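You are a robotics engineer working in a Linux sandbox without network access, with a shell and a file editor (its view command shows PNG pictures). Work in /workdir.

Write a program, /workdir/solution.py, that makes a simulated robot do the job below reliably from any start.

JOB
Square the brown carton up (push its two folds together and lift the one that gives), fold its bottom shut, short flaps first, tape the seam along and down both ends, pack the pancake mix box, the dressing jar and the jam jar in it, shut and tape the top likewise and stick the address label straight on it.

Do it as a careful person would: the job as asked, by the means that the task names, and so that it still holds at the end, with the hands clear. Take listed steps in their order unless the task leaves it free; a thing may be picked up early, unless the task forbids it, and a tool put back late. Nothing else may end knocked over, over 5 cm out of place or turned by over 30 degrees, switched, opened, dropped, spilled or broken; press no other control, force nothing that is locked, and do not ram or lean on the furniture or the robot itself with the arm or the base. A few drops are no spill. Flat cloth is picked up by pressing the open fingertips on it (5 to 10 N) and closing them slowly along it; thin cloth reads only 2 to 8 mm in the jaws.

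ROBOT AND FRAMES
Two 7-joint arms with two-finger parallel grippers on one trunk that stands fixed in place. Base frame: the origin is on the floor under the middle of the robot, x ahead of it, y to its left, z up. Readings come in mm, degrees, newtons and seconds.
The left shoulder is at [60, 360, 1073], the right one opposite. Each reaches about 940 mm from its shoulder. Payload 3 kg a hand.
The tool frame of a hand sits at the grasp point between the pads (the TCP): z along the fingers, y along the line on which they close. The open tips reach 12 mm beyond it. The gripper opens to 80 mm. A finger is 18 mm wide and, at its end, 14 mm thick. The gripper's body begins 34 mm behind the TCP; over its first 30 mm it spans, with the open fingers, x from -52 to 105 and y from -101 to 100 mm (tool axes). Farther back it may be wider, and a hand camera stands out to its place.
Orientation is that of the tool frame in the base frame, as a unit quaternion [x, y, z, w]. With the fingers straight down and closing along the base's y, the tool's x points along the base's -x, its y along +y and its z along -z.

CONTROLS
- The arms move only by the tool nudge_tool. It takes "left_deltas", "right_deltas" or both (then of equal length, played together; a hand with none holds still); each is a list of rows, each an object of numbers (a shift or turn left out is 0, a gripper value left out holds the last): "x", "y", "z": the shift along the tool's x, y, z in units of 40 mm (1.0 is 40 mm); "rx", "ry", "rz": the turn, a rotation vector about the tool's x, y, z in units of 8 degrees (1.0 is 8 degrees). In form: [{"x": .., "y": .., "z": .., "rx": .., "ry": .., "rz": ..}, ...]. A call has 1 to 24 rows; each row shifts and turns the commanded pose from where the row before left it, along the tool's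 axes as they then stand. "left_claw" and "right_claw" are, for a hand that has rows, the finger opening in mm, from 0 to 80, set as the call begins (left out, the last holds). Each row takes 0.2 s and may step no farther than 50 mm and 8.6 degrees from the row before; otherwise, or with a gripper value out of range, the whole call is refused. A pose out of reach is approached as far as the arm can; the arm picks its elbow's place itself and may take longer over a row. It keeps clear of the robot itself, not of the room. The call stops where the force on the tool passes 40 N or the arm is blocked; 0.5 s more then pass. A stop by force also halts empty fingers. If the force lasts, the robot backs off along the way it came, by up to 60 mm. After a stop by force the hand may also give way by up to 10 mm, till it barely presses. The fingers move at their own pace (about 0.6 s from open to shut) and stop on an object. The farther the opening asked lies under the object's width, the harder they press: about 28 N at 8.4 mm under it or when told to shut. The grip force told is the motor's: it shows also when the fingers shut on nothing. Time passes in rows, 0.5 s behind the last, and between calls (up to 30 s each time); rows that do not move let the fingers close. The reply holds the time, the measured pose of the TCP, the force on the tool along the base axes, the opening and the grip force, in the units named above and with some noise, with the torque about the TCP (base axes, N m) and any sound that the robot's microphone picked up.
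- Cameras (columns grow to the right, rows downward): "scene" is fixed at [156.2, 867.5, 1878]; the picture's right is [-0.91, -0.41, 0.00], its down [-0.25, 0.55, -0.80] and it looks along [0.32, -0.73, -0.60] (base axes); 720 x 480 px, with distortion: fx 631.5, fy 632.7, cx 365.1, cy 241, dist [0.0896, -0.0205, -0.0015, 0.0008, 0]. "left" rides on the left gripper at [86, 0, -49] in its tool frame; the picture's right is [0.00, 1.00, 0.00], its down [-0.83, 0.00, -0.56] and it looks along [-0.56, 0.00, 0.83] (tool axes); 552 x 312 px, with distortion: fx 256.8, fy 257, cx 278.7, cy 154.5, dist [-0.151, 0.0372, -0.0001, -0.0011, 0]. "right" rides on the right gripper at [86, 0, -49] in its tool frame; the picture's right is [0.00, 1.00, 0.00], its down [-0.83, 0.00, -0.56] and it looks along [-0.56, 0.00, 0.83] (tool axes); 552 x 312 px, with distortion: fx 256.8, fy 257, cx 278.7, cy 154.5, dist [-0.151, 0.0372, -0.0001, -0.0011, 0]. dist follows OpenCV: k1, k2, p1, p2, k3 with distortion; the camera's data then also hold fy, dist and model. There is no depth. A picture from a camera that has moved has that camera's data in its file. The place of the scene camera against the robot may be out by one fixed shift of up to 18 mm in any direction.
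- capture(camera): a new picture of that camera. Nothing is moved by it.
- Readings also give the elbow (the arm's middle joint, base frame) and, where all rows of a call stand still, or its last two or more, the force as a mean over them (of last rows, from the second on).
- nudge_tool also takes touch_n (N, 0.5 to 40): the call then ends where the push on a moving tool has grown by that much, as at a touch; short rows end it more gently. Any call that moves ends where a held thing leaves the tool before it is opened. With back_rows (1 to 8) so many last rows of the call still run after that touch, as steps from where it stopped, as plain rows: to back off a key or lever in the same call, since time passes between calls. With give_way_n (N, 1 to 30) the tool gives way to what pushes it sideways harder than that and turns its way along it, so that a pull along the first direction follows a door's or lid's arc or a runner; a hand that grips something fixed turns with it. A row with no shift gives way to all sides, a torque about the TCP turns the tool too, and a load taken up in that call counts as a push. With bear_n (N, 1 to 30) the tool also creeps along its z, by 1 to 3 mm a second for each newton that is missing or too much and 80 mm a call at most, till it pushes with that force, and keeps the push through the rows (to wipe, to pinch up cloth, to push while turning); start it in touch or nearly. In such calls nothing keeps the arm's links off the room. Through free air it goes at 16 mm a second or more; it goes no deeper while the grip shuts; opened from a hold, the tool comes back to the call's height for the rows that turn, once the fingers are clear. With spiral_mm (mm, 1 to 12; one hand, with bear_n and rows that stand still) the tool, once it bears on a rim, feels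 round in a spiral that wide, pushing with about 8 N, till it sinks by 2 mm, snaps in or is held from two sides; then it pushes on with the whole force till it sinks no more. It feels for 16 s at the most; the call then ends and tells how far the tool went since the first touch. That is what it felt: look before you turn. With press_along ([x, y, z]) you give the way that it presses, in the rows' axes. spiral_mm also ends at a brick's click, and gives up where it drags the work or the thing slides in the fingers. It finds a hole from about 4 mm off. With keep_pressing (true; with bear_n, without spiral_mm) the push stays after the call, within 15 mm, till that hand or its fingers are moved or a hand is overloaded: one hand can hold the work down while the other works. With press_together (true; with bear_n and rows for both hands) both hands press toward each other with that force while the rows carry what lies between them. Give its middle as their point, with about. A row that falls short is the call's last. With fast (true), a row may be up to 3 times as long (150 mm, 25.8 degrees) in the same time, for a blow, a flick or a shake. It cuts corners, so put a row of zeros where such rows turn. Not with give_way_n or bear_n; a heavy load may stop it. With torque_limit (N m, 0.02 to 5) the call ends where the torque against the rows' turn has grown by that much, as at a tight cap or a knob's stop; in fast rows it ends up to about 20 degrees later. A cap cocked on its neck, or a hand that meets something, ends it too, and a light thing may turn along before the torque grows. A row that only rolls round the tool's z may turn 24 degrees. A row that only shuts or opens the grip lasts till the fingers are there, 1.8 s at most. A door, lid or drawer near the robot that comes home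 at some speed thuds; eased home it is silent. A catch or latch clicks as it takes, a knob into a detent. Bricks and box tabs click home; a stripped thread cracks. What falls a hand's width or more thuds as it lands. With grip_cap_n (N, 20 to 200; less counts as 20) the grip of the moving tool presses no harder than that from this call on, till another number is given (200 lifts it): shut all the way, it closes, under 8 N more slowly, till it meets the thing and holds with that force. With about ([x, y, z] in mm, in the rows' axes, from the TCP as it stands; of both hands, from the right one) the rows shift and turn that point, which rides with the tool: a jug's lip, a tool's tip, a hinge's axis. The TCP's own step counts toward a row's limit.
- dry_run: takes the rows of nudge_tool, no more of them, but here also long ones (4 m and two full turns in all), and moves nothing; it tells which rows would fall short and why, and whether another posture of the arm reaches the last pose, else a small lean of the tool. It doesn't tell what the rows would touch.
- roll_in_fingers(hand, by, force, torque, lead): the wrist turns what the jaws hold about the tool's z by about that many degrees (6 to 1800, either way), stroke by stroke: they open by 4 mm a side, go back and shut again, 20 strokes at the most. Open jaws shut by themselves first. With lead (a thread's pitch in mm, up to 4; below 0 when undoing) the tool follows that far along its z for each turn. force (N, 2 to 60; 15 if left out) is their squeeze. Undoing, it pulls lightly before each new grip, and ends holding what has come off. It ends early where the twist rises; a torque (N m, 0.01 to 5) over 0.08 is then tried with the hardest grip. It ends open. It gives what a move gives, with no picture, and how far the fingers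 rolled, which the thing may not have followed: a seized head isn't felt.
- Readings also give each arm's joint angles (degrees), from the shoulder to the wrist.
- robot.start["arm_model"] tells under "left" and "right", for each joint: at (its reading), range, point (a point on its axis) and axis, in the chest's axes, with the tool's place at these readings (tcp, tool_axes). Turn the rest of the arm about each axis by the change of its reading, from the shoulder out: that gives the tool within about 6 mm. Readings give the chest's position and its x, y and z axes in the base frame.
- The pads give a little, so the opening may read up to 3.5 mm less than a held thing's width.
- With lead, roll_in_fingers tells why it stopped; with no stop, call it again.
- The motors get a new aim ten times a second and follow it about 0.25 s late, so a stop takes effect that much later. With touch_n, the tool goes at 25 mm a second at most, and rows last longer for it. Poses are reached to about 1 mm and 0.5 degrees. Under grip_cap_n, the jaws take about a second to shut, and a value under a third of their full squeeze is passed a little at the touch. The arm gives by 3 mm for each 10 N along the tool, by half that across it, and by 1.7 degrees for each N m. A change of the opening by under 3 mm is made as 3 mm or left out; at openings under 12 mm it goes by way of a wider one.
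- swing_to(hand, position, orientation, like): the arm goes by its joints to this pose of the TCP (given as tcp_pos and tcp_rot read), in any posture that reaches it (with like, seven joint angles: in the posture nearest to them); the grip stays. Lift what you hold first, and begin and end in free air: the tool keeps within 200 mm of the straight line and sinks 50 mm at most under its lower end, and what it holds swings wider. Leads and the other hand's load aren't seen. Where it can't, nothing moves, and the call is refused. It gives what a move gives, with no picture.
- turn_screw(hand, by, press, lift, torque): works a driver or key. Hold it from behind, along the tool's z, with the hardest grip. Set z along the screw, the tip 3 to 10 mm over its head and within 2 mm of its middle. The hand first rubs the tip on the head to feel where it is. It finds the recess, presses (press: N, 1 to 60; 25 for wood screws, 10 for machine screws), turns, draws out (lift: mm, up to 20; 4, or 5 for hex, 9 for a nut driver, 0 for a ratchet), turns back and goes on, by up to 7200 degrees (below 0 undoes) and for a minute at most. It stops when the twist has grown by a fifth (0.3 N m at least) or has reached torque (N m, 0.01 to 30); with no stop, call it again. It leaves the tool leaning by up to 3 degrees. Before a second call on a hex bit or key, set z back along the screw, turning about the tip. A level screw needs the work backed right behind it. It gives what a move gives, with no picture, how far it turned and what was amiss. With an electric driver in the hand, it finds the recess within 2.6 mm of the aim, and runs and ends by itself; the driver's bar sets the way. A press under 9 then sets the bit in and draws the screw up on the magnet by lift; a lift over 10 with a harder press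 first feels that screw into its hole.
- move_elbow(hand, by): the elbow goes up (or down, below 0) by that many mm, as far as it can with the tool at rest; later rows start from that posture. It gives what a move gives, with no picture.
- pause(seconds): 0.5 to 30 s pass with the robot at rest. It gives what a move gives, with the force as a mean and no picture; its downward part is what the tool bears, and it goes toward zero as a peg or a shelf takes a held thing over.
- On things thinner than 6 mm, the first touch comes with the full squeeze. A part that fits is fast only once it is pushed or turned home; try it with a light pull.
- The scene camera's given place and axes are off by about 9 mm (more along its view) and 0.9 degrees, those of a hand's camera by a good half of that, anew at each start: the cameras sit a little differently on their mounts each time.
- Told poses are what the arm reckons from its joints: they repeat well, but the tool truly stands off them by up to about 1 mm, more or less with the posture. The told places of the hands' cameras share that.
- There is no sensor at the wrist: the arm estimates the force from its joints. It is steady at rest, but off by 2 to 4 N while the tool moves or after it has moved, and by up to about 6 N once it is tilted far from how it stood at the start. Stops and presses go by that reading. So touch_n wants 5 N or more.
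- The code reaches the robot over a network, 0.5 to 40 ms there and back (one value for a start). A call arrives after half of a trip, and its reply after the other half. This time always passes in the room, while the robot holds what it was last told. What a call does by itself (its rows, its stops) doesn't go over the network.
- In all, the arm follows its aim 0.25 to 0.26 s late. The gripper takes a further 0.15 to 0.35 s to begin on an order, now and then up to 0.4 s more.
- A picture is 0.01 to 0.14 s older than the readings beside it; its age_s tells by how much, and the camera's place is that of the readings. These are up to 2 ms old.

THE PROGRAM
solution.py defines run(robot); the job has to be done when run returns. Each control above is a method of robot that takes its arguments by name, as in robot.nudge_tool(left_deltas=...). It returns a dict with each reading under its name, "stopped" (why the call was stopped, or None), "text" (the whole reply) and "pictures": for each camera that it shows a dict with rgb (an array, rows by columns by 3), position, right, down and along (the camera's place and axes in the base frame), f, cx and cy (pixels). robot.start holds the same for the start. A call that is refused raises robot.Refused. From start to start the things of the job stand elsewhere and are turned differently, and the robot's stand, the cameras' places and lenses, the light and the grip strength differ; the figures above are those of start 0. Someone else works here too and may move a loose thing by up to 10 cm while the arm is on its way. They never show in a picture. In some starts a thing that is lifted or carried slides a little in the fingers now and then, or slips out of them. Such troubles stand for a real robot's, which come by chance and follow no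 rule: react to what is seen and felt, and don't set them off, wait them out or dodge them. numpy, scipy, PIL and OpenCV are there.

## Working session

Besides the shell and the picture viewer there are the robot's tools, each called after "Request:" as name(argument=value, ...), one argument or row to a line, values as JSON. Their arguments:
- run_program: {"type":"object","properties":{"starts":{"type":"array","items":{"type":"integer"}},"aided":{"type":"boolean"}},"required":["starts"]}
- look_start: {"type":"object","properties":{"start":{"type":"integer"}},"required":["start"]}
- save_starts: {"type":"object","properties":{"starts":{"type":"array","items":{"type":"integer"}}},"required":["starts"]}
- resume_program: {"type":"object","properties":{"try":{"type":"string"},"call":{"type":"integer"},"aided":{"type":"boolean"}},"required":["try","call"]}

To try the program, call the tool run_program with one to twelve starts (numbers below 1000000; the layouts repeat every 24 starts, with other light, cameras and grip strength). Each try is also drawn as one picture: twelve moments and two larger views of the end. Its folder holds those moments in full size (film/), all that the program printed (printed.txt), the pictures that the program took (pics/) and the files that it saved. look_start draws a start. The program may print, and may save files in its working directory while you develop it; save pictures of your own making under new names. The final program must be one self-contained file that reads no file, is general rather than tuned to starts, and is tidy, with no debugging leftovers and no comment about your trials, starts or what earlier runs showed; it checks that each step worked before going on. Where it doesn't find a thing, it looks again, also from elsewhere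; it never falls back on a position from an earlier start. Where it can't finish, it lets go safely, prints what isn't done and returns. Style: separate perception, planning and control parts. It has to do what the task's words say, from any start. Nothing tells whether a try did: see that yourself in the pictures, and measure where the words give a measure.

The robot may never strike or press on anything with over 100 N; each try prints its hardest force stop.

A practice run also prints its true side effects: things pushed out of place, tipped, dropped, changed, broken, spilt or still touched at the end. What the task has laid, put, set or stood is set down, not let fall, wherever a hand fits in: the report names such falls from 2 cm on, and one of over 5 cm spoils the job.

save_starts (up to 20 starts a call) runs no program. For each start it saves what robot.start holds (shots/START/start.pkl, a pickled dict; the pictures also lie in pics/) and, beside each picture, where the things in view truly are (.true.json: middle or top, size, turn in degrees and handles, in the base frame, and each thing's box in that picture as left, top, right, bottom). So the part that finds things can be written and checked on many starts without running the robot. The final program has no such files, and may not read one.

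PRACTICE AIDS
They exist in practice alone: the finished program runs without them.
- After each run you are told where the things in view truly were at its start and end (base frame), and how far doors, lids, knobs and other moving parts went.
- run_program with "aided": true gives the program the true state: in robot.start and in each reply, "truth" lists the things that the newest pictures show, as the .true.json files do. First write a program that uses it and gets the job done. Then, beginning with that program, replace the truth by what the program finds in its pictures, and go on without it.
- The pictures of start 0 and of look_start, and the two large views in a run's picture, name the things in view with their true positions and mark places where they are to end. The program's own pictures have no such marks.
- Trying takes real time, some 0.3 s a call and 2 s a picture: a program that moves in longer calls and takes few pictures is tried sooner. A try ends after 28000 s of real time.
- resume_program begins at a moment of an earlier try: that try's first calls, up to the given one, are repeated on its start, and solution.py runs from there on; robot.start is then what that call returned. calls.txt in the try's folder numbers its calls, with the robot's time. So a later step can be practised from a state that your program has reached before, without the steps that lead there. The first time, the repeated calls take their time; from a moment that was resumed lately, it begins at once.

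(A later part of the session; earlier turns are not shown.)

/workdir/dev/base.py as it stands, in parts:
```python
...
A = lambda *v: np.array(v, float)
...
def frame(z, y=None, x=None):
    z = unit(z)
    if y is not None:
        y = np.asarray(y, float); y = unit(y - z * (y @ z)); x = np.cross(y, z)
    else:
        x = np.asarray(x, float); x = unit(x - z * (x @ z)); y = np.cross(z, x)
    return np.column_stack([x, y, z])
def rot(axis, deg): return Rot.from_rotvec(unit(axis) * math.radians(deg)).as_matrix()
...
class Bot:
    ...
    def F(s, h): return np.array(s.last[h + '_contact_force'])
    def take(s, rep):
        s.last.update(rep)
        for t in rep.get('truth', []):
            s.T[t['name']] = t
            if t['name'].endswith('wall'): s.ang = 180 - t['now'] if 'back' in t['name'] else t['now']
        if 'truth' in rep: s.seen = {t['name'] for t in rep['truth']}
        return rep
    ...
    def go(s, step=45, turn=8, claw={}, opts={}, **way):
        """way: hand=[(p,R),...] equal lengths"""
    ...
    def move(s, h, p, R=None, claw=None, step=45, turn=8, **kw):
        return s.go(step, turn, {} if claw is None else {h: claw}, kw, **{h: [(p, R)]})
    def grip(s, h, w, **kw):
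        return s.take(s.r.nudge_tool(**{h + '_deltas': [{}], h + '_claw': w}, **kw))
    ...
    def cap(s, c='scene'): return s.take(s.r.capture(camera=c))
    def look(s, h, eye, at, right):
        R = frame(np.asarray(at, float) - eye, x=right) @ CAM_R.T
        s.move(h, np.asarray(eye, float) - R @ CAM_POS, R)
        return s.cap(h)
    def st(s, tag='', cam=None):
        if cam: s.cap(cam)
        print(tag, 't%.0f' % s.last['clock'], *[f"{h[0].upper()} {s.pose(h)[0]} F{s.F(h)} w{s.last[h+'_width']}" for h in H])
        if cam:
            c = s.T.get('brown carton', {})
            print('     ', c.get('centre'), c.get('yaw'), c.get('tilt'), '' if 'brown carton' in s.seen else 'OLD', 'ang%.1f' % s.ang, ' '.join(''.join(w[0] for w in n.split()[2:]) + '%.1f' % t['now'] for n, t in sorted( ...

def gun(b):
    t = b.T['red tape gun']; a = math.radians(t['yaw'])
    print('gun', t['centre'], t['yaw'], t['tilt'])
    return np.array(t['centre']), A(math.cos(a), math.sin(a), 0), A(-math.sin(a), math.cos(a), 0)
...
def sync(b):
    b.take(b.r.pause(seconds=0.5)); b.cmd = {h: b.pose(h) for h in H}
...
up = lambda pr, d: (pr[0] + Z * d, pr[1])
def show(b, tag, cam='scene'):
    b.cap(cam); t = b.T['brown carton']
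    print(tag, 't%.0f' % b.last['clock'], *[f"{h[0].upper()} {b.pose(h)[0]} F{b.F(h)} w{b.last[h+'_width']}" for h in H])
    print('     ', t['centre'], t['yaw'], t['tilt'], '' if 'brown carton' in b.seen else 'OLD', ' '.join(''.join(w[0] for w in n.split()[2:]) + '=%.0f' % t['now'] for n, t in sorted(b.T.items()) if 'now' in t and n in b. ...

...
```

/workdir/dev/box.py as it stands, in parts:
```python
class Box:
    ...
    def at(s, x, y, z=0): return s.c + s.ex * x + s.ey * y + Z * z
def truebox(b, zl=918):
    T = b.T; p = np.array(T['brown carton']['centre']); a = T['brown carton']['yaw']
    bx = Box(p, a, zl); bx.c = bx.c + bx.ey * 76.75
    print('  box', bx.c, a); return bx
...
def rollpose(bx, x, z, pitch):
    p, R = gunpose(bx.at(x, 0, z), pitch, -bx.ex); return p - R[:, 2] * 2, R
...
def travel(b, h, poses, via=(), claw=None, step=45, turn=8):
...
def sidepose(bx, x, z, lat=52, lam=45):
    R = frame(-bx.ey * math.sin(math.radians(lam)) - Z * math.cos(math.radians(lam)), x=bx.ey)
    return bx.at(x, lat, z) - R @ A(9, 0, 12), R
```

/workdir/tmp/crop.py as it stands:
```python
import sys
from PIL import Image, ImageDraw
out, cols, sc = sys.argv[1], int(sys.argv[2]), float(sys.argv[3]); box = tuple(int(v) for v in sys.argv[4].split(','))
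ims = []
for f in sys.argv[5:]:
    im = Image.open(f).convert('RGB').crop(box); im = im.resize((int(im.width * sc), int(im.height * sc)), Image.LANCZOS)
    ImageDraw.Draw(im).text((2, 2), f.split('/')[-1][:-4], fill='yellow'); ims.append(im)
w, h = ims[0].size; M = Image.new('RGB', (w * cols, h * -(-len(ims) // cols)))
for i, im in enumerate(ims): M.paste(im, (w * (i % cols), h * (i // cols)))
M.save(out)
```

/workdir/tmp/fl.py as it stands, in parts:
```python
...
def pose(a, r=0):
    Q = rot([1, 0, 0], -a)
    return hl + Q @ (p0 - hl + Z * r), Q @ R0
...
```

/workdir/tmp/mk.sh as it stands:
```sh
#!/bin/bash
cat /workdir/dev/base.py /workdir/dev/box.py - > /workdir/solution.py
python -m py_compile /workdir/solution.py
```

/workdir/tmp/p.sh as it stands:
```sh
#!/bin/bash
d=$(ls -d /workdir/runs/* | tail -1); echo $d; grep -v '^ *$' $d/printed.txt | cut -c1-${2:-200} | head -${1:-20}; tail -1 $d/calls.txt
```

Request:
resume_program(
  try="039_start11",
  call=304,
  aided=true,
)

```text
start 11: the program crashed; ended at 396 s after 5 calls; force stops 0; side effects: tape gun is still touched; picture: runs/040_start11/film.png
truly, at the start (base frame, mm): brown carton middle [707.0, -255.0, 742.0], turned -90.0 degrees; pancake mix box middle [578.0, 11.0, 761.0], turned 94.0 degrees; brown carton inside top [662.0, -255.0, 818.0], turned -90.0 degrees; dressing jar middle [779.0, -50.0, 772.0], turned 37.0 degrees; jam jar middle [723.0, 80.0, 772.0], turned -146.0 degrees; address label middle [687.0, -615.0, 815.0], turned -90.0 degrees; brown carton back bottom flap middle [618.0, -405.0, 751.0], turned to 0.0 degrees (shut 90.0, open 0.0); brown carton right bottom flap middle [622.0, -435.0, 744.0], turned to -0.0 degrees (shut 90.0,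 open 0.0); brown carton front bottom flap middle [618.0, -255.0, 742.0], turned to 0.0 degrees (shut 90.0, open 0.0); brown carton left bottom flap middle [622.0, -225.0, 748.0], turned to 0.0 degrees (shut 90.0, open 0.0); brown carton back wall middle [707.0, -405.0, 751.0], turned to 178.0 degrees (shut 90.0, open 0.0); brown carton right wall middle [707.0, -435.0, 744.0], turned to 2.0 degrees (shut 90.0, open 0.0); brown carton left wall middle [707.0, -225.0, 748.0], turned to 2.0 degrees (shut 90.0, open 0.0)
truly, at the end (base frame, mm): brown carton middle [625.0, -284.0, 866.0], turned 6.0 degrees; pancake mix box middle [578.0, 11.0, 761.0], turned 94.0 degrees; brown carton inside top [617.0, -207.0, 911.0], turned 6.0 degrees; dressing jar middle [779.0, -50.0, 772.0], turned 37.0 degrees; jam jar middle [723.0, 80.0, 772.0], turned -146.0 degrees; address label middle [687.0, -615.0, 815.0], turned -90.0 degrees; red tape gun middle [427.0, -476.0, 1070.0], turned 6.0 degrees; brown carton back bottom flap middle [614.0, -169.0, 917.0], turned to 90.2 degrees (shut 90.0, open 0.0); brown carton back wall middle [610.0, -131.0, 866.0], turned to 90.2 degrees (shut 90.0, open 0.0); brown carton front bottom flap middle [621.0, -246.0, 917.0], turned to 90.2 degrees (shut 90.0, open 0.0); brown carton left bottom flap middle [549.0, -214.0, 913.0], turned to 89.9 degrees (shut 90.0, open 0.0); brown carton left wall middle [511.0, -218.0, 866.0], turned to 89.8 degrees (shut 90.0, open 0.0); brown carton left top flap middle [511.0, -218.0, 782.0], turned to 0.0 degrees (shut 90.0, open 0.0); leaflet middle [971.0, -120.0, 885.0], turned -90.0 degrees
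truly, parts that move: brown carton back bottom flap turns from 90 (shut) to 0 (open) degrees: 0 at the start, 0 to 90.3 on the way, 90.2 at the end; brown carton right bottom flap turns from 90 (shut) to 0 (open) degrees: -0 at the start, -0 to 89.9 on the way, 89.9 at the end; brown carton front bottom flap turns from 90 (shut) to 0 (open) degrees: 0 at the start, 0 to 90.3 on the way, 90.2 at the end; brown carton left bottom flap turns from 90 (shut) to 0 (open) degrees: 0 at the start, 0 to 90 on the way, 89.9 at the end; brown carton back wall turns from 90 (shut) to 0 (open) degrees: 178 at the start, 90.2 to 178 on the way, 90.2 at the end; brown carton right wall turns from 90 (shut) to 0 (open) degrees: 2 at the start, 2 to 2 on the way, 2 at the end; brown carton left wall turns from 90 (shut) to 0 (open) degrees: 2 at the start, 2 to 89.8 on the way, 89.8 at the end; brown carton left top flap turns from 90 (shut) to 0 (open) degrees: 0 at the start, 0 to 0 on the way, 0 at the end
Traceback (most recent call last):
  File "solution.py", line 253, in run
    travel(b, 'left', [(eye - R @ CAM_POS, R)], via=[[500, -50, 1080]], claw=80); b.cap('left')
    ~~~~~~^^^^^^^^^^^^^^^^^^^^^^^^^^^^^^^^^^^^^^^^^^^^^^^^^^^^^^^^^^^^^^^^^^^^^^
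  File "solution.py", line 241, in travel
    if best is None: raise RuntimeError('no way')
                     ^^^^^^^^^^^^^^^^^^^^^^^^^^^^
RuntimeError: no way
```

```bash
cd /workdir; cd $(ls -d runs/* | tail -1)/pics; python3 ../../../tmp/crop.py ../../../tmp/m.png 2 1 0,0,552,340 $(ls *.png | tail -3)
```

```text
(no output)
```

View /workdir/tmp/m.png

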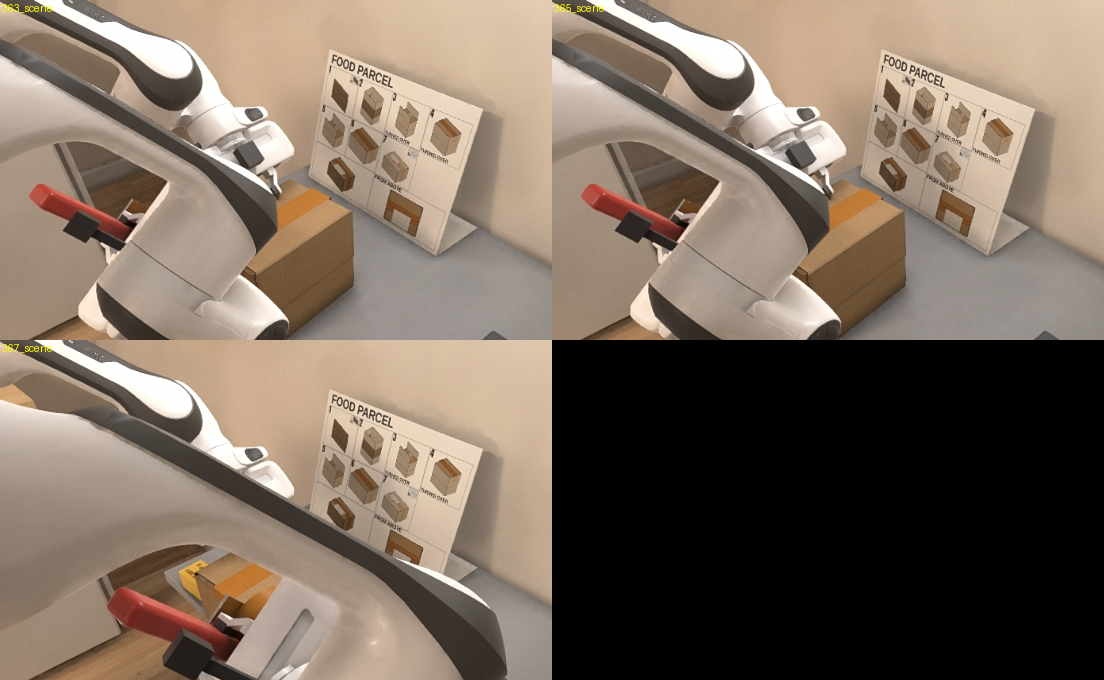

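```bash
cd /workdir; tmp/p.sh 0; tmp/mk.sh <<'EOF'
def run(robot):
    b = Bot(robot); sync(b)
    b.move('right', b.cmd['right'][0] + [0, -100, 0])
    travel(b, 'left', [(A(420, -190, 960), frame([0.4, 0, -1], x=[-1, 0, 0]))], via=[[500, -50, 1050], [420, -100, 1020]], claw=80); b.cap('left')
    travel(b, 'left', [(A(790, -60, 1010), frame([0.3, -0.6, -1], x=[1, 0.3, 0]))], via=[[500, -50, 1080], [700, 0, 1080]], claw=80); b.cap('left')
EOF
```

```text
/workdir/runs/040_start11
309 395.9 s nudge_tool
```

Request:
resume_program(
  try="040_start11",
  call=309,
)

```text
start 11: the program ran to its end; ended at 411 s after 7 calls; force stops 0; side effects: tape gun is still touched; picture: runs/041_start11/film.png
truly, at the start (base frame, mm): brown carton middle [707.0, -255.0, 742.0], turned -90.0 degrees; pancake mix box middle [578.0, 11.0, 761.0], turned 94.0 degrees; brown carton inside top [662.0, -255.0, 818.0], turned -90.0 degrees; dressing jar middle [779.0, -50.0, 772.0], turned 37.0 degrees; jam jar middle [723.0, 80.0, 772.0], turned -146.0 degrees; address label middle [687.0, -615.0, 815.0], turned -90.0 degrees; brown carton back bottom flap middle [618.0, -405.0, 751.0], turned to 0.0 degrees (shut 90.0, open 0.0); brown carton right bottom flap middle [622.0, -435.0, 744.0], turned to -0.0 degrees (shut 90.0, open 0.0); brown carton front bottom flap middle [618.0, -255.0, 742.0], turned to 0.0 degrees (shut 90.0, open 0.0); brown carton left bottom flap middle [622.0, -225.0, 748.0], turned to 0.0 degrees (shut 90.0, open 0.0); brown carton back wall middle [707.0, -405.0, 751.0], turned to 178.0 degrees (shut 90.0, open 0.0); brown carton right wall middle [707.0, -435.0, 744.0], turned to 2.0 degrees (shut 90.0, open 0.0);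 brown carton left wall middle [707.0, -225.0, 748.0], turned to 2.0 degrees (shut 90.0, open 0.0)
truly, at the end (base frame, mm): brown carton middle [625.0, -284.0, 866.0], turned 6.0 degrees; pancake mix box middle [578.0, 11.0, 761.0], turned 94.0 degrees; brown carton inside top [617.0, -207.0, 911.0], turned 6.0 degrees; dressing jar middle [779.0, -50.0, 772.0], turned 37.0 degrees; jam jar middle [723.0, 80.0, 772.0], turned -146.0 degrees; address label middle [687.0, -615.0, 815.0], turned -90.0 degrees; red tape gun middle [428.0, -576.0, 1071.0], turned 6.0 degrees; brown carton right bottom flap middle [686.0, -200.0, 913.0], turned to 89.9 degrees (shut 90.0, open 0.0); brown carton right wall middle [724.0, -196.0, 866.0], turned to 89.8 degrees (shut 90.0, open 0.0); brown carton back bottom flap middle [614.0, -169.0, 917.0], turned to 90.2 degrees (shut 90.0, open 0.0); brown carton back wall middle [610.0, -131.0, 866.0], turned to 90.2 degrees (shut 90.0, open 0.0); leaflet middle [971.0, -120.0, 885.0], turned -90.0 degrees; brown carton front bottom flap middle [621.0, -246.0, 917.0], turned to 90.2 degrees (shut 90.0, open 0.0); brown carton right top flap middle [724.0, -196.0, 782.0], turned to -0.0 degrees (shut 90.0, open 0.0); brown carton back top flap middle [610.0, -131.0, 778.0], turned to 0.6 degrees (shut 90.0, open 0.0); brown carton left wall middle [511.0, -218.0, 866.0], turned to 89.8 degrees (shut 90.0, open 0.0)
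truly, parts that move: brown carton back bottom flap turns from 90 (shut) to 0 (open) degrees: 0 at the start, 0 to 90.2 on the way, 90.2 at the end; brown carton right bottom flap turns from 90 (shut) to 0 (open) degrees: -0 at the start, -0 to 89.9 on the way, 89.9 at the end; brown carton front bottom flap turns from 90 (shut) to 0 (open) degrees: 0 at the start, 0 to 90.2 on the way, 90.2 at the end; brown carton left bottom flap turns from 90 (shut) to 0 (open) degrees: 0 at the start, 0 to 89.9 on the way, 89.9 at the end; brown carton back wall turns from 90 (shut) to 0 (open) degrees: 178 at the start, 90.2 to 178 on the way, 90.2 at the end; brown carton right wall turns from 90 (shut) to 0 (open) degrees: 2 at the start, 2 to 89.8 on the way, 89.8 at the end; brown carton left wall turns from 90 (shut) to 0 (open) degrees: 2 at the start, 2 to 89.8 on the way, 89.8 at the end; brown carton back top flap turns from 90 (shut) to 0 (open) degrees: 0.6 at the start, 0.5 to 0.6 on the way, 0.6 at the end
  travel left -85 39
  travel left 162 38
```

```bash
cd /workdir; cd $(ls -d runs/* | tail -1)/pics; python3 ../../../tmp/crop.py ../../../tmp/m.png 2 1 0,0,552,312 $(ls *_left.png | tail -2)
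```

```text
(no output)
```

View /workdir/tmp/m.png

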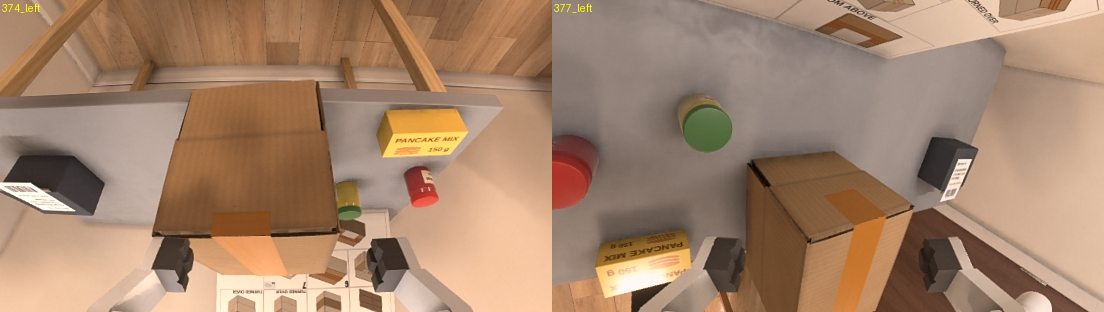

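```bash
cd /workdir; sed -n '263,305p' runs/039_start11/calls.txt | grep capture | tr '\n' ';'; tmp/mk.sh <<'EOF'
def run(robot):
    b = Bot(robot); sync(b); b.cap()
    bx = Box((615.5, -208.5), 5, 918); G = lambda *a: rollpose(bx, *a)
    b.cmd['right'] = G(-105, 12, 35); b.cmd['left'] = sidepose(bx, 20, -4)
    b.move('left', *sidepose(bx, 20, -9), step=2)
    def s(tag): b.take(robot.pause(seconds=0.5)); b.cap(); t = b.T['brown carton']; print(tag, b.pose('right')[0], b.F('right'), b.last['right_width'], b.F('left'), t['centre'], t['yaw'], t['tilt'])
    s('held')
    b.go(step=3, turn=3, right=[G(-108.5 - r * math.cos(a), 1 + r * math.sin(a), p) for a, r, p in zip(np.radians([75, 55, 35, 15, 0]), (12, 12, 12, 11, 10), (28, 18, 8, -5, -15))]); s('corner')
    for z in (-10, -20, -30, -40, -50, -60):
        b.move('right', *G(-117, z, -15), step=3); s('down %d' % z)
    for p in (25, 35, 40, 45, 50):
        b.move('right', *G(-121, -55, p), step=8, turn=3); s('tilt %d' % p)
    b.move('right', *G(-150, -55, 50), step=3); s('off')
EOF
```

```text
264 329.6 s capture;269 336.7 s capture;272 342.1 s capture;275 348.1 s capture;278 353.3 s capture;283 368.8 s capture;286 372.2 s capture;289 375.6 s capture;292 379.4 s capture;295 382.4 s capture;298 385.5 s capture;301 388.5 s capture;304 392.1 s capture;
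```

Request:
resume_program(
  try="039_start11",
  call=278,
  aided=true,
)

```text
start 11: the program ran to its end; ended at 405 s after 46 calls; force stops 0; side effects: food carton back bottom is still touched; tape gun is still touched; picture: runs/042_start11/film.png
truly, at the start (base frame, mm): brown carton middle [707.0, -255.0, 742.0], turned -90.0 degrees; pancake mix box middle [578.0, 11.0, 761.0], turned 94.0 degrees; brown carton inside top [662.0, -255.0, 818.0], turned -90.0 degrees; dressing jar middle [779.0, -50.0, 772.0], turned 37.0 degrees; jam jar middle [723.0, 80.0, 772.0], turned -146.0 degrees; address label middle [687.0, -615.0, 815.0], turned -90.0 degrees; brown carton back bottom flap middle [618.0, -405.0, 751.0], turned to 0.0 degrees (shut 90.0, open 0.0); brown carton right bottom flap middle [622.0, -435.0, 744.0], turned to -0.0 degrees (shut 90.0, open 0.0); brown carton front bottom flap middle [618.0, -255.0, 742.0], turned to 0.0 degrees (shut 90.0, open 0.0); brown carton left bottom flap middle [622.0, -225.0, 748.0], turned to 0.0 degrees (shut 90.0, open 0.0); brown carton back wall middle [707.0, -405.0, 751.0], turned to 178.0 degrees (shut 90.0, open 0.0); brown carton right wall middle [707.0, -435.0, 744.0], turned to 2.0 degrees (shut 90.0, open 0.0); brown carton left wall middle [707.0, -225.0, 748.0], turned to 2.0 degrees (shut 90.0, open 0.0)
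truly, at the end (base frame, mm): brown carton middle [634.0, -284.0, 866.0], turned 7.0 degrees; brown carton inside top [625.0, -208.0, 911.0], turned 7.0 degrees; dressing jar middle [779.0, -50.0, 772.0], turned 37.0 degrees; jam jar middle [723.0, 80.0, 772.0], turned -146.0 degrees; address label middle [687.0, -615.0, 815.0], turned -90.0 degrees; brown carton back bottom flap middle [620.0, -169.0, 917.0], turned to 90.3 degrees (shut 90.0, open 0.0); red tape gun middle [415.0, -227.0, 1002.0], turned 5.0 degrees; brown carton back wall middle [615.0, -131.0, 866.0], turned to 90.2 degrees (shut 90.0, open 0.0); brown carton front bottom flap middle [630.0, -246.0, 917.0], turned to 90.2 degrees (shut 90.0, open 0.0); brown carton left bottom flap middle [557.0, -216.0, 913.0], turned to 90.0 degrees (shut 90.0, open 0.0); brown carton left wall middle [519.0, -221.0, 866.0], turned to 89.8 degrees (shut 90.0, open 0.0); brown carton left top flap middle [519.0, -221.0, 781.0], turned to 0.0 degrees (shut 90.0, open 0.0); brown carton front top flap middle [634.0, -283.0, 778.0], turned to 1.2 degrees (shut 90.0, open 0.0); leaflet middle [971.0, -120.0, 885.0], turned -90.0 degrees
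truly, parts that move: brown carton back bottom flap turns from 90 (shut) to 0 (open) degrees: 0 at the start, 0 to 90.3 on the way, 90.3 at the end; brown carton right bottom flap turns from 90 (shut) to 0 (open) degrees: -0 at the start, -0 to 90 on the way, 90 at the end; brown carton front bottom flap turns from 90 (shut) to 0 (open) degrees: 0 at the start, 0 to 90.3 on the way, 90.2 at the end; brown carton left bottom flap turns from 90 (shut) to 0 (open) degrees: 0 at the start, 0 to 90 on the way, 90 at the end; brown carton back wall turns from 90 (shut) to 0 (open) degrees: 178 at the start, 90.2 to 178 on the way, 90.2 at the end; brown carton right wall turns from 90 (shut) to 0 (open) degrees: 2 at the start, 2 to 89.8 on the way, 89.8 at the end; brown carton left wall turns from 90 (shut) to 0 (open) degrees: 2 at the start, 2 to 89.8 on the way, 89.8 at the end; brown carton left top flap turns from 90 (shut) to 0 (open) degrees: 0 at the start, 0 to 0 on the way, 0 at the end
held [ 380.1 -231.3 1062.3] [-0.7 -0.6  5. ] 21.9 [-2.7  1.5 14.3] [622.0, -286.0, 866.0] 5.0 90
corner [ 312.  -237.7  902. ] [-3.6  0.   3.4] 21.9 [-0.5 -0.1 14.8] [622.0, -286.0, 866.0] 5.0 90
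  TEXT ['heard: rip']
down -10 [ 312.8 -237.   890.8] [-7.5 -1.   1.6] 21.9 [ 1.3 -1.3 14. ] [625.0, -285.0, 866.0] 5.0 90
  TEXT ['heard: rip']
down -20 [ 312.6 -237.   880.9] [-7.  -1.   1.9] 21.9 [ 1.4 -1.3 14.1] [626.0, -285.0, 866.0] 6.0 90
down -30 [ 312.8 -237.6  871. ] [-6.7 -1.4  2.4] 21.9 [ 1.4 -1.1 14.3] [626.0, -285.0, 866.0] 6.0 90
  TEXT ['heard: rip']
down -40 [ 313.1 -237.   861.5] [-5.3 -1.6  1.8] 21.9 [ 1.8 -1.7 13.8] [626.0, -285.0, 866.0] 6.0 90
down -50 [ 313.  -236.6  851.5] [-6.5 -1.4  2.9] 21.9 [ 2.1 -1.1 13.9] [626.0, -285.0, 866.0] 6.0 90
down -60 [ 313.1 -237.   841.3] [-7.  -2.1  1.1] 21.9 [ 2.1 -1.2 13.9] [626.0, -285.0, 866.0] 6.0 90
tilt 25 [ 344.3 -234.6  969.2] [ 1.1  1.1 -0.3] 21.9 [ 3.9 -0.2 13.8] [635.0, -284.0, 866.0] 7.0 90
tilt 35 [ 364.6 -232.5  993.6] [-2.3  0.8 -0.9] 21.9 [ 3.6 -0.3 13.8] [634.0, -284.0, 866.0] 7.0 90
tilt 40 [ 377.3 -231.6 1005.4] [-1.4  0.4 -1.8] 21.9 [ 3.2 -0.2 14. ] [634.0, -284.0, 866.0] 7.0 90
tilt 45 [ 389.4 -230.3 1015. ] [-1.4  0.6 -0.2] 21.9 [ 3.2 -0.3 14. ] [634.0, -284.0, 866.0] 7.0 90
tilt 50 [ 403.3 -229.2 1023.7] [-0.4  0.6  1.3] 21.9 [ 3.4  0.2 13.8] [634.0, -284.0, 866.0] 7.0 90
off [ 374.5 -231.8 1023.7] [-0.2 -0.2  0.6] 21.9 [ 3.4  0.  13.8] [634.0, -284.0, 866.0] 7.0 90
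```

```bash
cd /workdir
tmp/mk.sh <<'EOF'
def run(robot):
    b = Bot(robot)
    b.move('right', [520, -615, 900], frame([0.3, 0, -1], x=[-1, 0, 0])); b.cap('right')
    L = np.array(b.T['address label']['centre']); print(b.T['address label'], b.T.get('label feeder'))
    travel(b, 'left', [(A(560, -230, 900), frame([0.3, -0.75, -1], x=[0, 1, 0]))], via=[[500, 100, 1050]])
    b.look('left', A(600, -330, 850), [650, -615, 815], [-1, 0, 0]) if 0 else None
    e = L + [-57, 0, 0]; a = math.radians(30)
    R = frame([math.cos(a), 0, -math.sin(a)], x=[0, -1, 0])
    def s(tag): b.cap('left'); b.cap(); t = b.T['address label']; print(tag, b.pose('right')[0], b.F('right'), b.last['right_width'], t['centre'], t['yaw'], t['tilt'], t['size'], t['foot_top_z'])
    p = e + [6, 0, 0]
    travel(b, 'right', [(p - R[:, 2] * 40, R), (p, R)], via=[[520, -615, 900]], claw=30); s('pre')
    b.move('right', p, R, step=5); s('at')
    b.grip('right', 0); s('grip')
    for d in [(0, 0, 10), (0, 0, 25), (5, 0, 50), (10, 0, 80), (10, 0, 130)]:
        b.move('right', p + d, R, step=5); s(str(d))
EOF
```

```text
(no output)
```

Request:
run_program(
  starts=[11],
  aided=true,
)

```text
start 11: the program ran to its end; ended at 28 s after 28 calls; force stops 0; side effects: parcel label is still touched; picture: runs/043_start11/film.png
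truly, at the start (base frame, mm): brown carton middle [707.0, -255.0, 742.0], turned -90.0 degrees; pancake mix box middle [578.0, 11.0, 761.0], turned 94.0 degrees; brown carton inside top [662.0, -255.0, 818.0], turned -90.0 degrees; dressing jar middle [779.0, -50.0, 772.0], turned 37.0 degrees; jam jar middle [723.0, 80.0, 772.0], turned -146.0 degrees; address label middle [687.0, -615.0, 815.0], turned -90.0 degrees; brown carton back bottom flap middle [618.0, -405.0, 751.0], turned to 0.0 degrees (shut 90.0, open 0.0); brown carton right bottom flap middle [622.0, -435.0, 744.0], turned to -0.0 degrees (shut 90.0, open 0.0); brown carton front bottom flap middle [618.0, -255.0, 742.0], turned to 0.0 degrees (shut 90.0, open 0.0); brown carton left bottom flap middle [622.0, -225.0, 748.0], turned to 0.0 degrees (shut 90.0, open 0.0); brown carton back wall middle [707.0, -405.0, 751.0], turned to 178.0 degrees (shut 90.0, open 0.0); brown carton right wall middle [707.0, -435.0, 744.0], turned to 2.0 degrees (shut 90.0, open 0.0); brown carton left wall middle [707.0, -225.0, 748.0], turned to 2.0 degrees (shut 90.0, open 0.0)
truly, at the end (base frame, mm): pancake mix box middle [578.0, 11.0, 761.0], turned 94.0 degrees; brown carton inside top [662.0, -255.0, 818.0], turned -90.0 degrees; dressing jar middle [779.0, -50.0, 772.0], turned 37.0 degrees; address label middle [684.0, -616.0, 911.0], turned -90.0 degrees; brown carton left bottom flap middle [622.0, -225.0, 748.0], turned to 0.0 degrees (shut 90.0, open 0.0); brown carton front bottom flap middle [618.0, -255.0, 742.0], turned to 0.0 degrees (shut 90.0, open 0.0); label feeder middle [713.0, -615.0, 777.0], turned -90.0 degrees; brown carton left wall middle [707.0, -225.0, 748.0], turned to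 2.0 degrees (shut 90.0, open 0.0); brown carton back bottom flap middle [618.0, -405.0, 751.0], turned to 0.0 degrees (shut 90.0, open 0.0); brown carton right bottom flap middle [622.0, -435.0, 744.0], turned to -0.0 degrees (shut 90.0, open 0.0); brown carton back wall middle [707.0, -405.0, 751.0], turned to 178.0 degrees (shut 90.0, open 0.0); brown carton right wall middle [707.0, -435.0, 744.0], turned to 2.0 degrees (shut 90.0, open 0.0); brown carton left top flap middle [792.0, -225.0, 748.0], turned to 0.0 degrees (shut 90.0, open 0.0); brown carton front top flap middle [796.0, -255.0, 742.0], turned to 0.0 degrees (shut 90.0, open 0.0); red tape gun middle [917.0, -606.0, 769.0], turned 90.0 degrees; brown carton back top flap middle [796.0, -405.0, 751.0], turned to 0.0 degrees (shut 90.0, open 0.0)
truly, parts that move: brown carton back bottom flap turns from 90 (shut) to 0 (open) degrees: 0 at the start, 0 to 0 on the way, 0 at the end; brown carton right bottom flap turns from 90 (shut) to 0 (open) degrees: -0 at the start, -0 to -0 on the way, -0 at the end; brown carton front bottom flap turns from 90 (shut) to 0 (open) degrees: 0 at the start, 0 to 0 on the way, 0 at the end; brown carton left bottom flap turns from 90 (shut) to 0 (open) degrees: 0 at the start, 0 to 0 on the way, 0 at the end; brown carton back wall turns from 90 (shut) to 0 (open) degrees: 178 at the start, 178 to 178 on the way, 178 at the end; brown carton right wall turns from 90 (shut) to 0 (open) degrees: 2 at the start, 2 to 2 on the way, 2 at the end; brown carton left wall turns from 90 (shut) to 0 (open) degrees: 2 at the start, 2 to 2 on the way, 2 at the end; brown carton right top flap turns from 90 (shut) to 0 (open) degrees: -0 at the start, -0 to -0 on the way, -0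 at the end
{'name': 'address label', 'centre': [687.0, -615.0, 815.0], 'size': [76.0, 114.0, 0.0], 'yaw': -90.0, 'tilt': 0, 'foot_top_z': [814.0, 816.0]} {'name': 'label feeder', 'centre': [713.0, -615.0, 777.0], 'size': [120.0, 118.0, 75.0], 'yaw': -90.0, 'tilt': 0, 'foot_top_z': [740.0, 815.0]}
  travel left 95 37
  travel right 270 13
pre [ 601.9 -615.3  834.4] [-0.2 -0.2  0.3] 30.1 [687.0, -615.0, 815.0] -90.0 0 [76.0, 114.0, 0.0] [814.0, 816.0]
at [ 635.6 -614.8  815.5] [ 0.3  0.7 -1.8] 30.1 [687.0, -615.0, 815.0] -90.0 0 [76.0, 114.0, 0.0] [814.0, 816.0]
grip [ 637.  -615.2  827.6] [-2.5  3.5 25.2] 1.9 [688.0, -615.0, 822.0] -90.0 0 [76.0, 114.0, 0.0] [815.0, 829.0]
(0, 0, 10) [ 638.7 -615.   831.3] [ 5.   0.4 10.3] 0.3 [689.0, -615.0, 824.0] -90.0 0 [76.0, 114.0, 0.0] [815.0, 834.0]
(0, 0, 25) [ 635.7 -615.5  840.1] [ 1.2  0.4 -0.1] 0.3 [685.0, -615.0, 829.0] -90.0 12 [76.0, 114.0, 0.0] [815.0, 843.0]
(5, 0, 50) [ 640.3 -615.1  864.6] [ 0.4 -0.4  1.2] 0.3 [687.0, -615.0, 841.0] -90.0 28 [76.0, 114.0, 0.0] [815.0, 867.0]
(10, 0, 80) [ 645.8 -615.8  895.5] [-0.2  0.4  1.1] 0.3 [685.0, -616.0, 861.0] -90.0 43 [76.0, 114.0, 0.0] [825.0, 898.0]
(10, 0, 130) [ 644.9 -615.9  945.1] [-0.4 -1.7 -0.2] 0.3 [684.0, -616.0, 911.0] -90.0 43 [76.0, 114.0, 0.0] [875.0, 948.0]
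```

```bash
cd /workdir; cd $(ls -d runs/* | tail -1)/pics; python3 ../../../tmp/crop.py ../../../tmp/m.png 4 1.5 380,250,590,460 $(ls *_scene.png | tail -8); python3 ../../../tmp/crop.py ../../../tmp/m2.png 1 1.5 100,60,452,312 $(ls *_right.png | tail -1)
```

```text
(no output)
```

View /workdir/tmp/m.png

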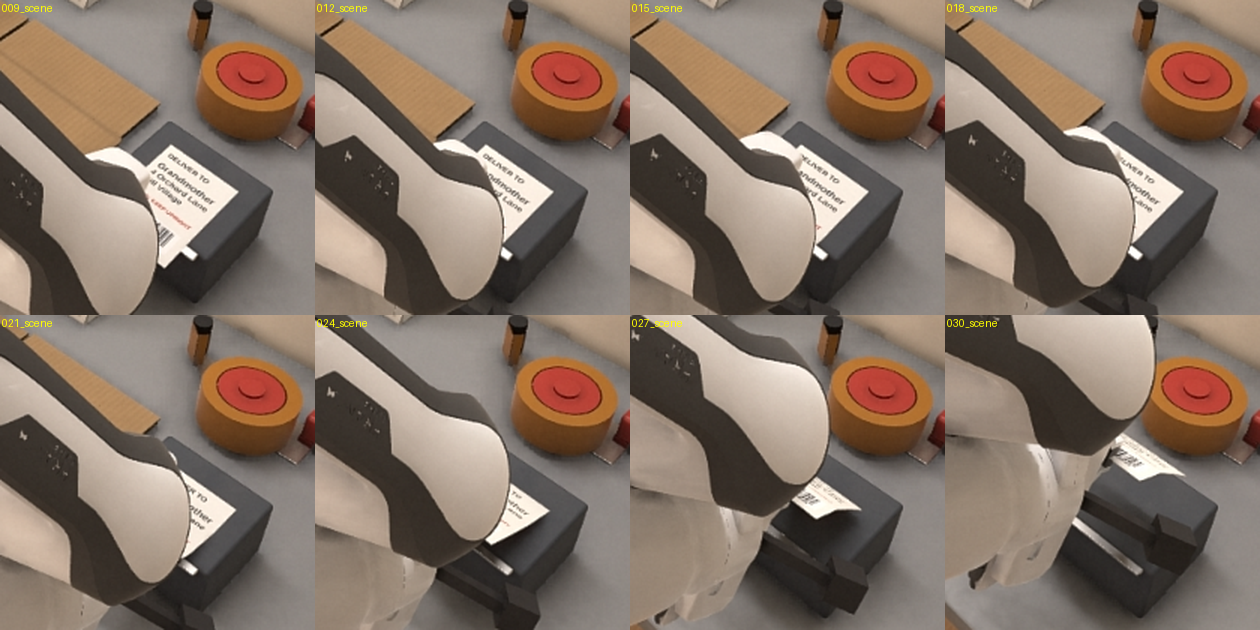

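View /workdir/tmp/m2.png

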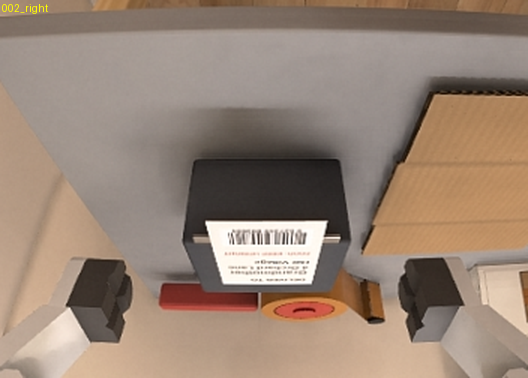

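```bash
cd /workdir
tmp/p.sh 0 >/dev/null; tail -1 runs/042_start11/calls.txt; cat >> dev/box.py <<'EOF'
def sqpose(c, n, ax, ang, press, cone=45):
    """fingertips on a wall with outward normal n at point c; ang 0: wrist toward -ax, 90: wrist up"""
    a = math.radians(ang); w = -ax * math.cos(a) + Z * math.sin(a); k = math.radians(cone)
    z = -(n * math.sin(k) + w * math.cos(k)); R = frame(z, x=n)
    return c - n * press - R @ A(-9, 0, 12), R
EOF
tmp/mk.sh <<'EOF'
def run(robot):
    b = Bot(robot); sync(b); b.cap()
    bx = truebox(b); G = lambda *a: rollpose(bx, *a)
    b.move('right', *G(-135, -55, 55), step=5)
    for x in (-127, -125, -123, -121):
        rep = b.move('right', *G(x, -55, 55), step=2); print(x, b.F('right'))
        if 'snap' in rep['text']: break
    b.move('right', *G(-160, -50, 55), step=5)
    p, R = b.cmd['left']; b.move('left', p + [0, 30, 60]); b.move('left', [500, 100, 1100])
    Rg = frame([0, 0, -1], x=-rot(Z, 95)[:, 0]); pg = A(841.5, -518, 769)
    travel(b, 'right', [(pg + [0, 0, 150], Rg), (pg, Rg)], via=[[500, -480, 1100], [720, -560, 1050]], step=25, turn=6)
    b.move('right', pg + [0, 0, 8], step=15); b.move('right', pg, step=2); b.st('down'); b.grip('right', 50); b.move('right', pg + [0, 0, 120], claw=44)
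    travel(b, 'right', [(A(720, -540, 1000), frame([0.2, 0, -1], x=[-1, 0, 0]))]); b.cap('right')
    g, u, v = gun(b)
    hub = g + 37.5 * u + 12.5 * v; hub[2] = 793; goal = A(904.5, -568.5, 793)
    R = frame([math.sin(0.5), -0.1, -math.cos(0.5)], x=[-1, 0.2, 0]); tip = R @ [9, 0, 12]
    b.move('right', hub - tip + [0, 0, 30], R); b.move('right', hub - tip + [0, 0, -7], R, step=3)
    b.move('right', goal - tip + [0, 0, -6], R, step=4); b.move('right', goal - tip + [-40, 0, 100], R)
    b.move('right', [700, -520, 1020]); b.cap('right'); gun(b); b.cap()
    bx = truebox(b); c = bx.at(0, 0, -40); ex, ey = bx.ex, bx.ey
    def both(c, ex, ang, press):
        ey = np.cross(Z, ex)
        return dict(left=[sqpose(c + ey * 78.5, ey, ex, ang, press)], right=[sqpose(c - ey * 78.5, -ey, ex, ang, press)])
    for h, side in (('left', 1), ('right', -1)):
        travel(b, h, [up(both(c, ex, 0, -30)[h][0], 40), both(c, ex, 0, 0)[h][0], up(both(c, ex, 45, 0)[h][0], 50), both(c, ex, 90, 0)[h][0]], via=[c + ey * side * 170 - ex * 60 + Z * 170], claw=40)
    b.go(step=10, **both(c, ex, 0, -4)); b.go(step=2, **both(c, ex, 0, 4)); show(b, 'squeezed'); print(b.last['left_joint angles'], b.last['right_joint angles'], b.last['left_elbow'])
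    X = A(1, 0, 0)
    for ang, cc, e in [(0, c + Z * 20, ex), (15, A(640, -240, 925), ex), (45, A(680, -280, 925), X), (75, A(700, -290, 885), X), (90, A(700, -290, 860), X), (90, A(700, -290, 848), X)]:
        b.go(step=8, turn=3, **both(cc, e, ang, 4)); show(b, 'turn %d' % ang)
EOF
```

```text
324 404.6 s capture
```

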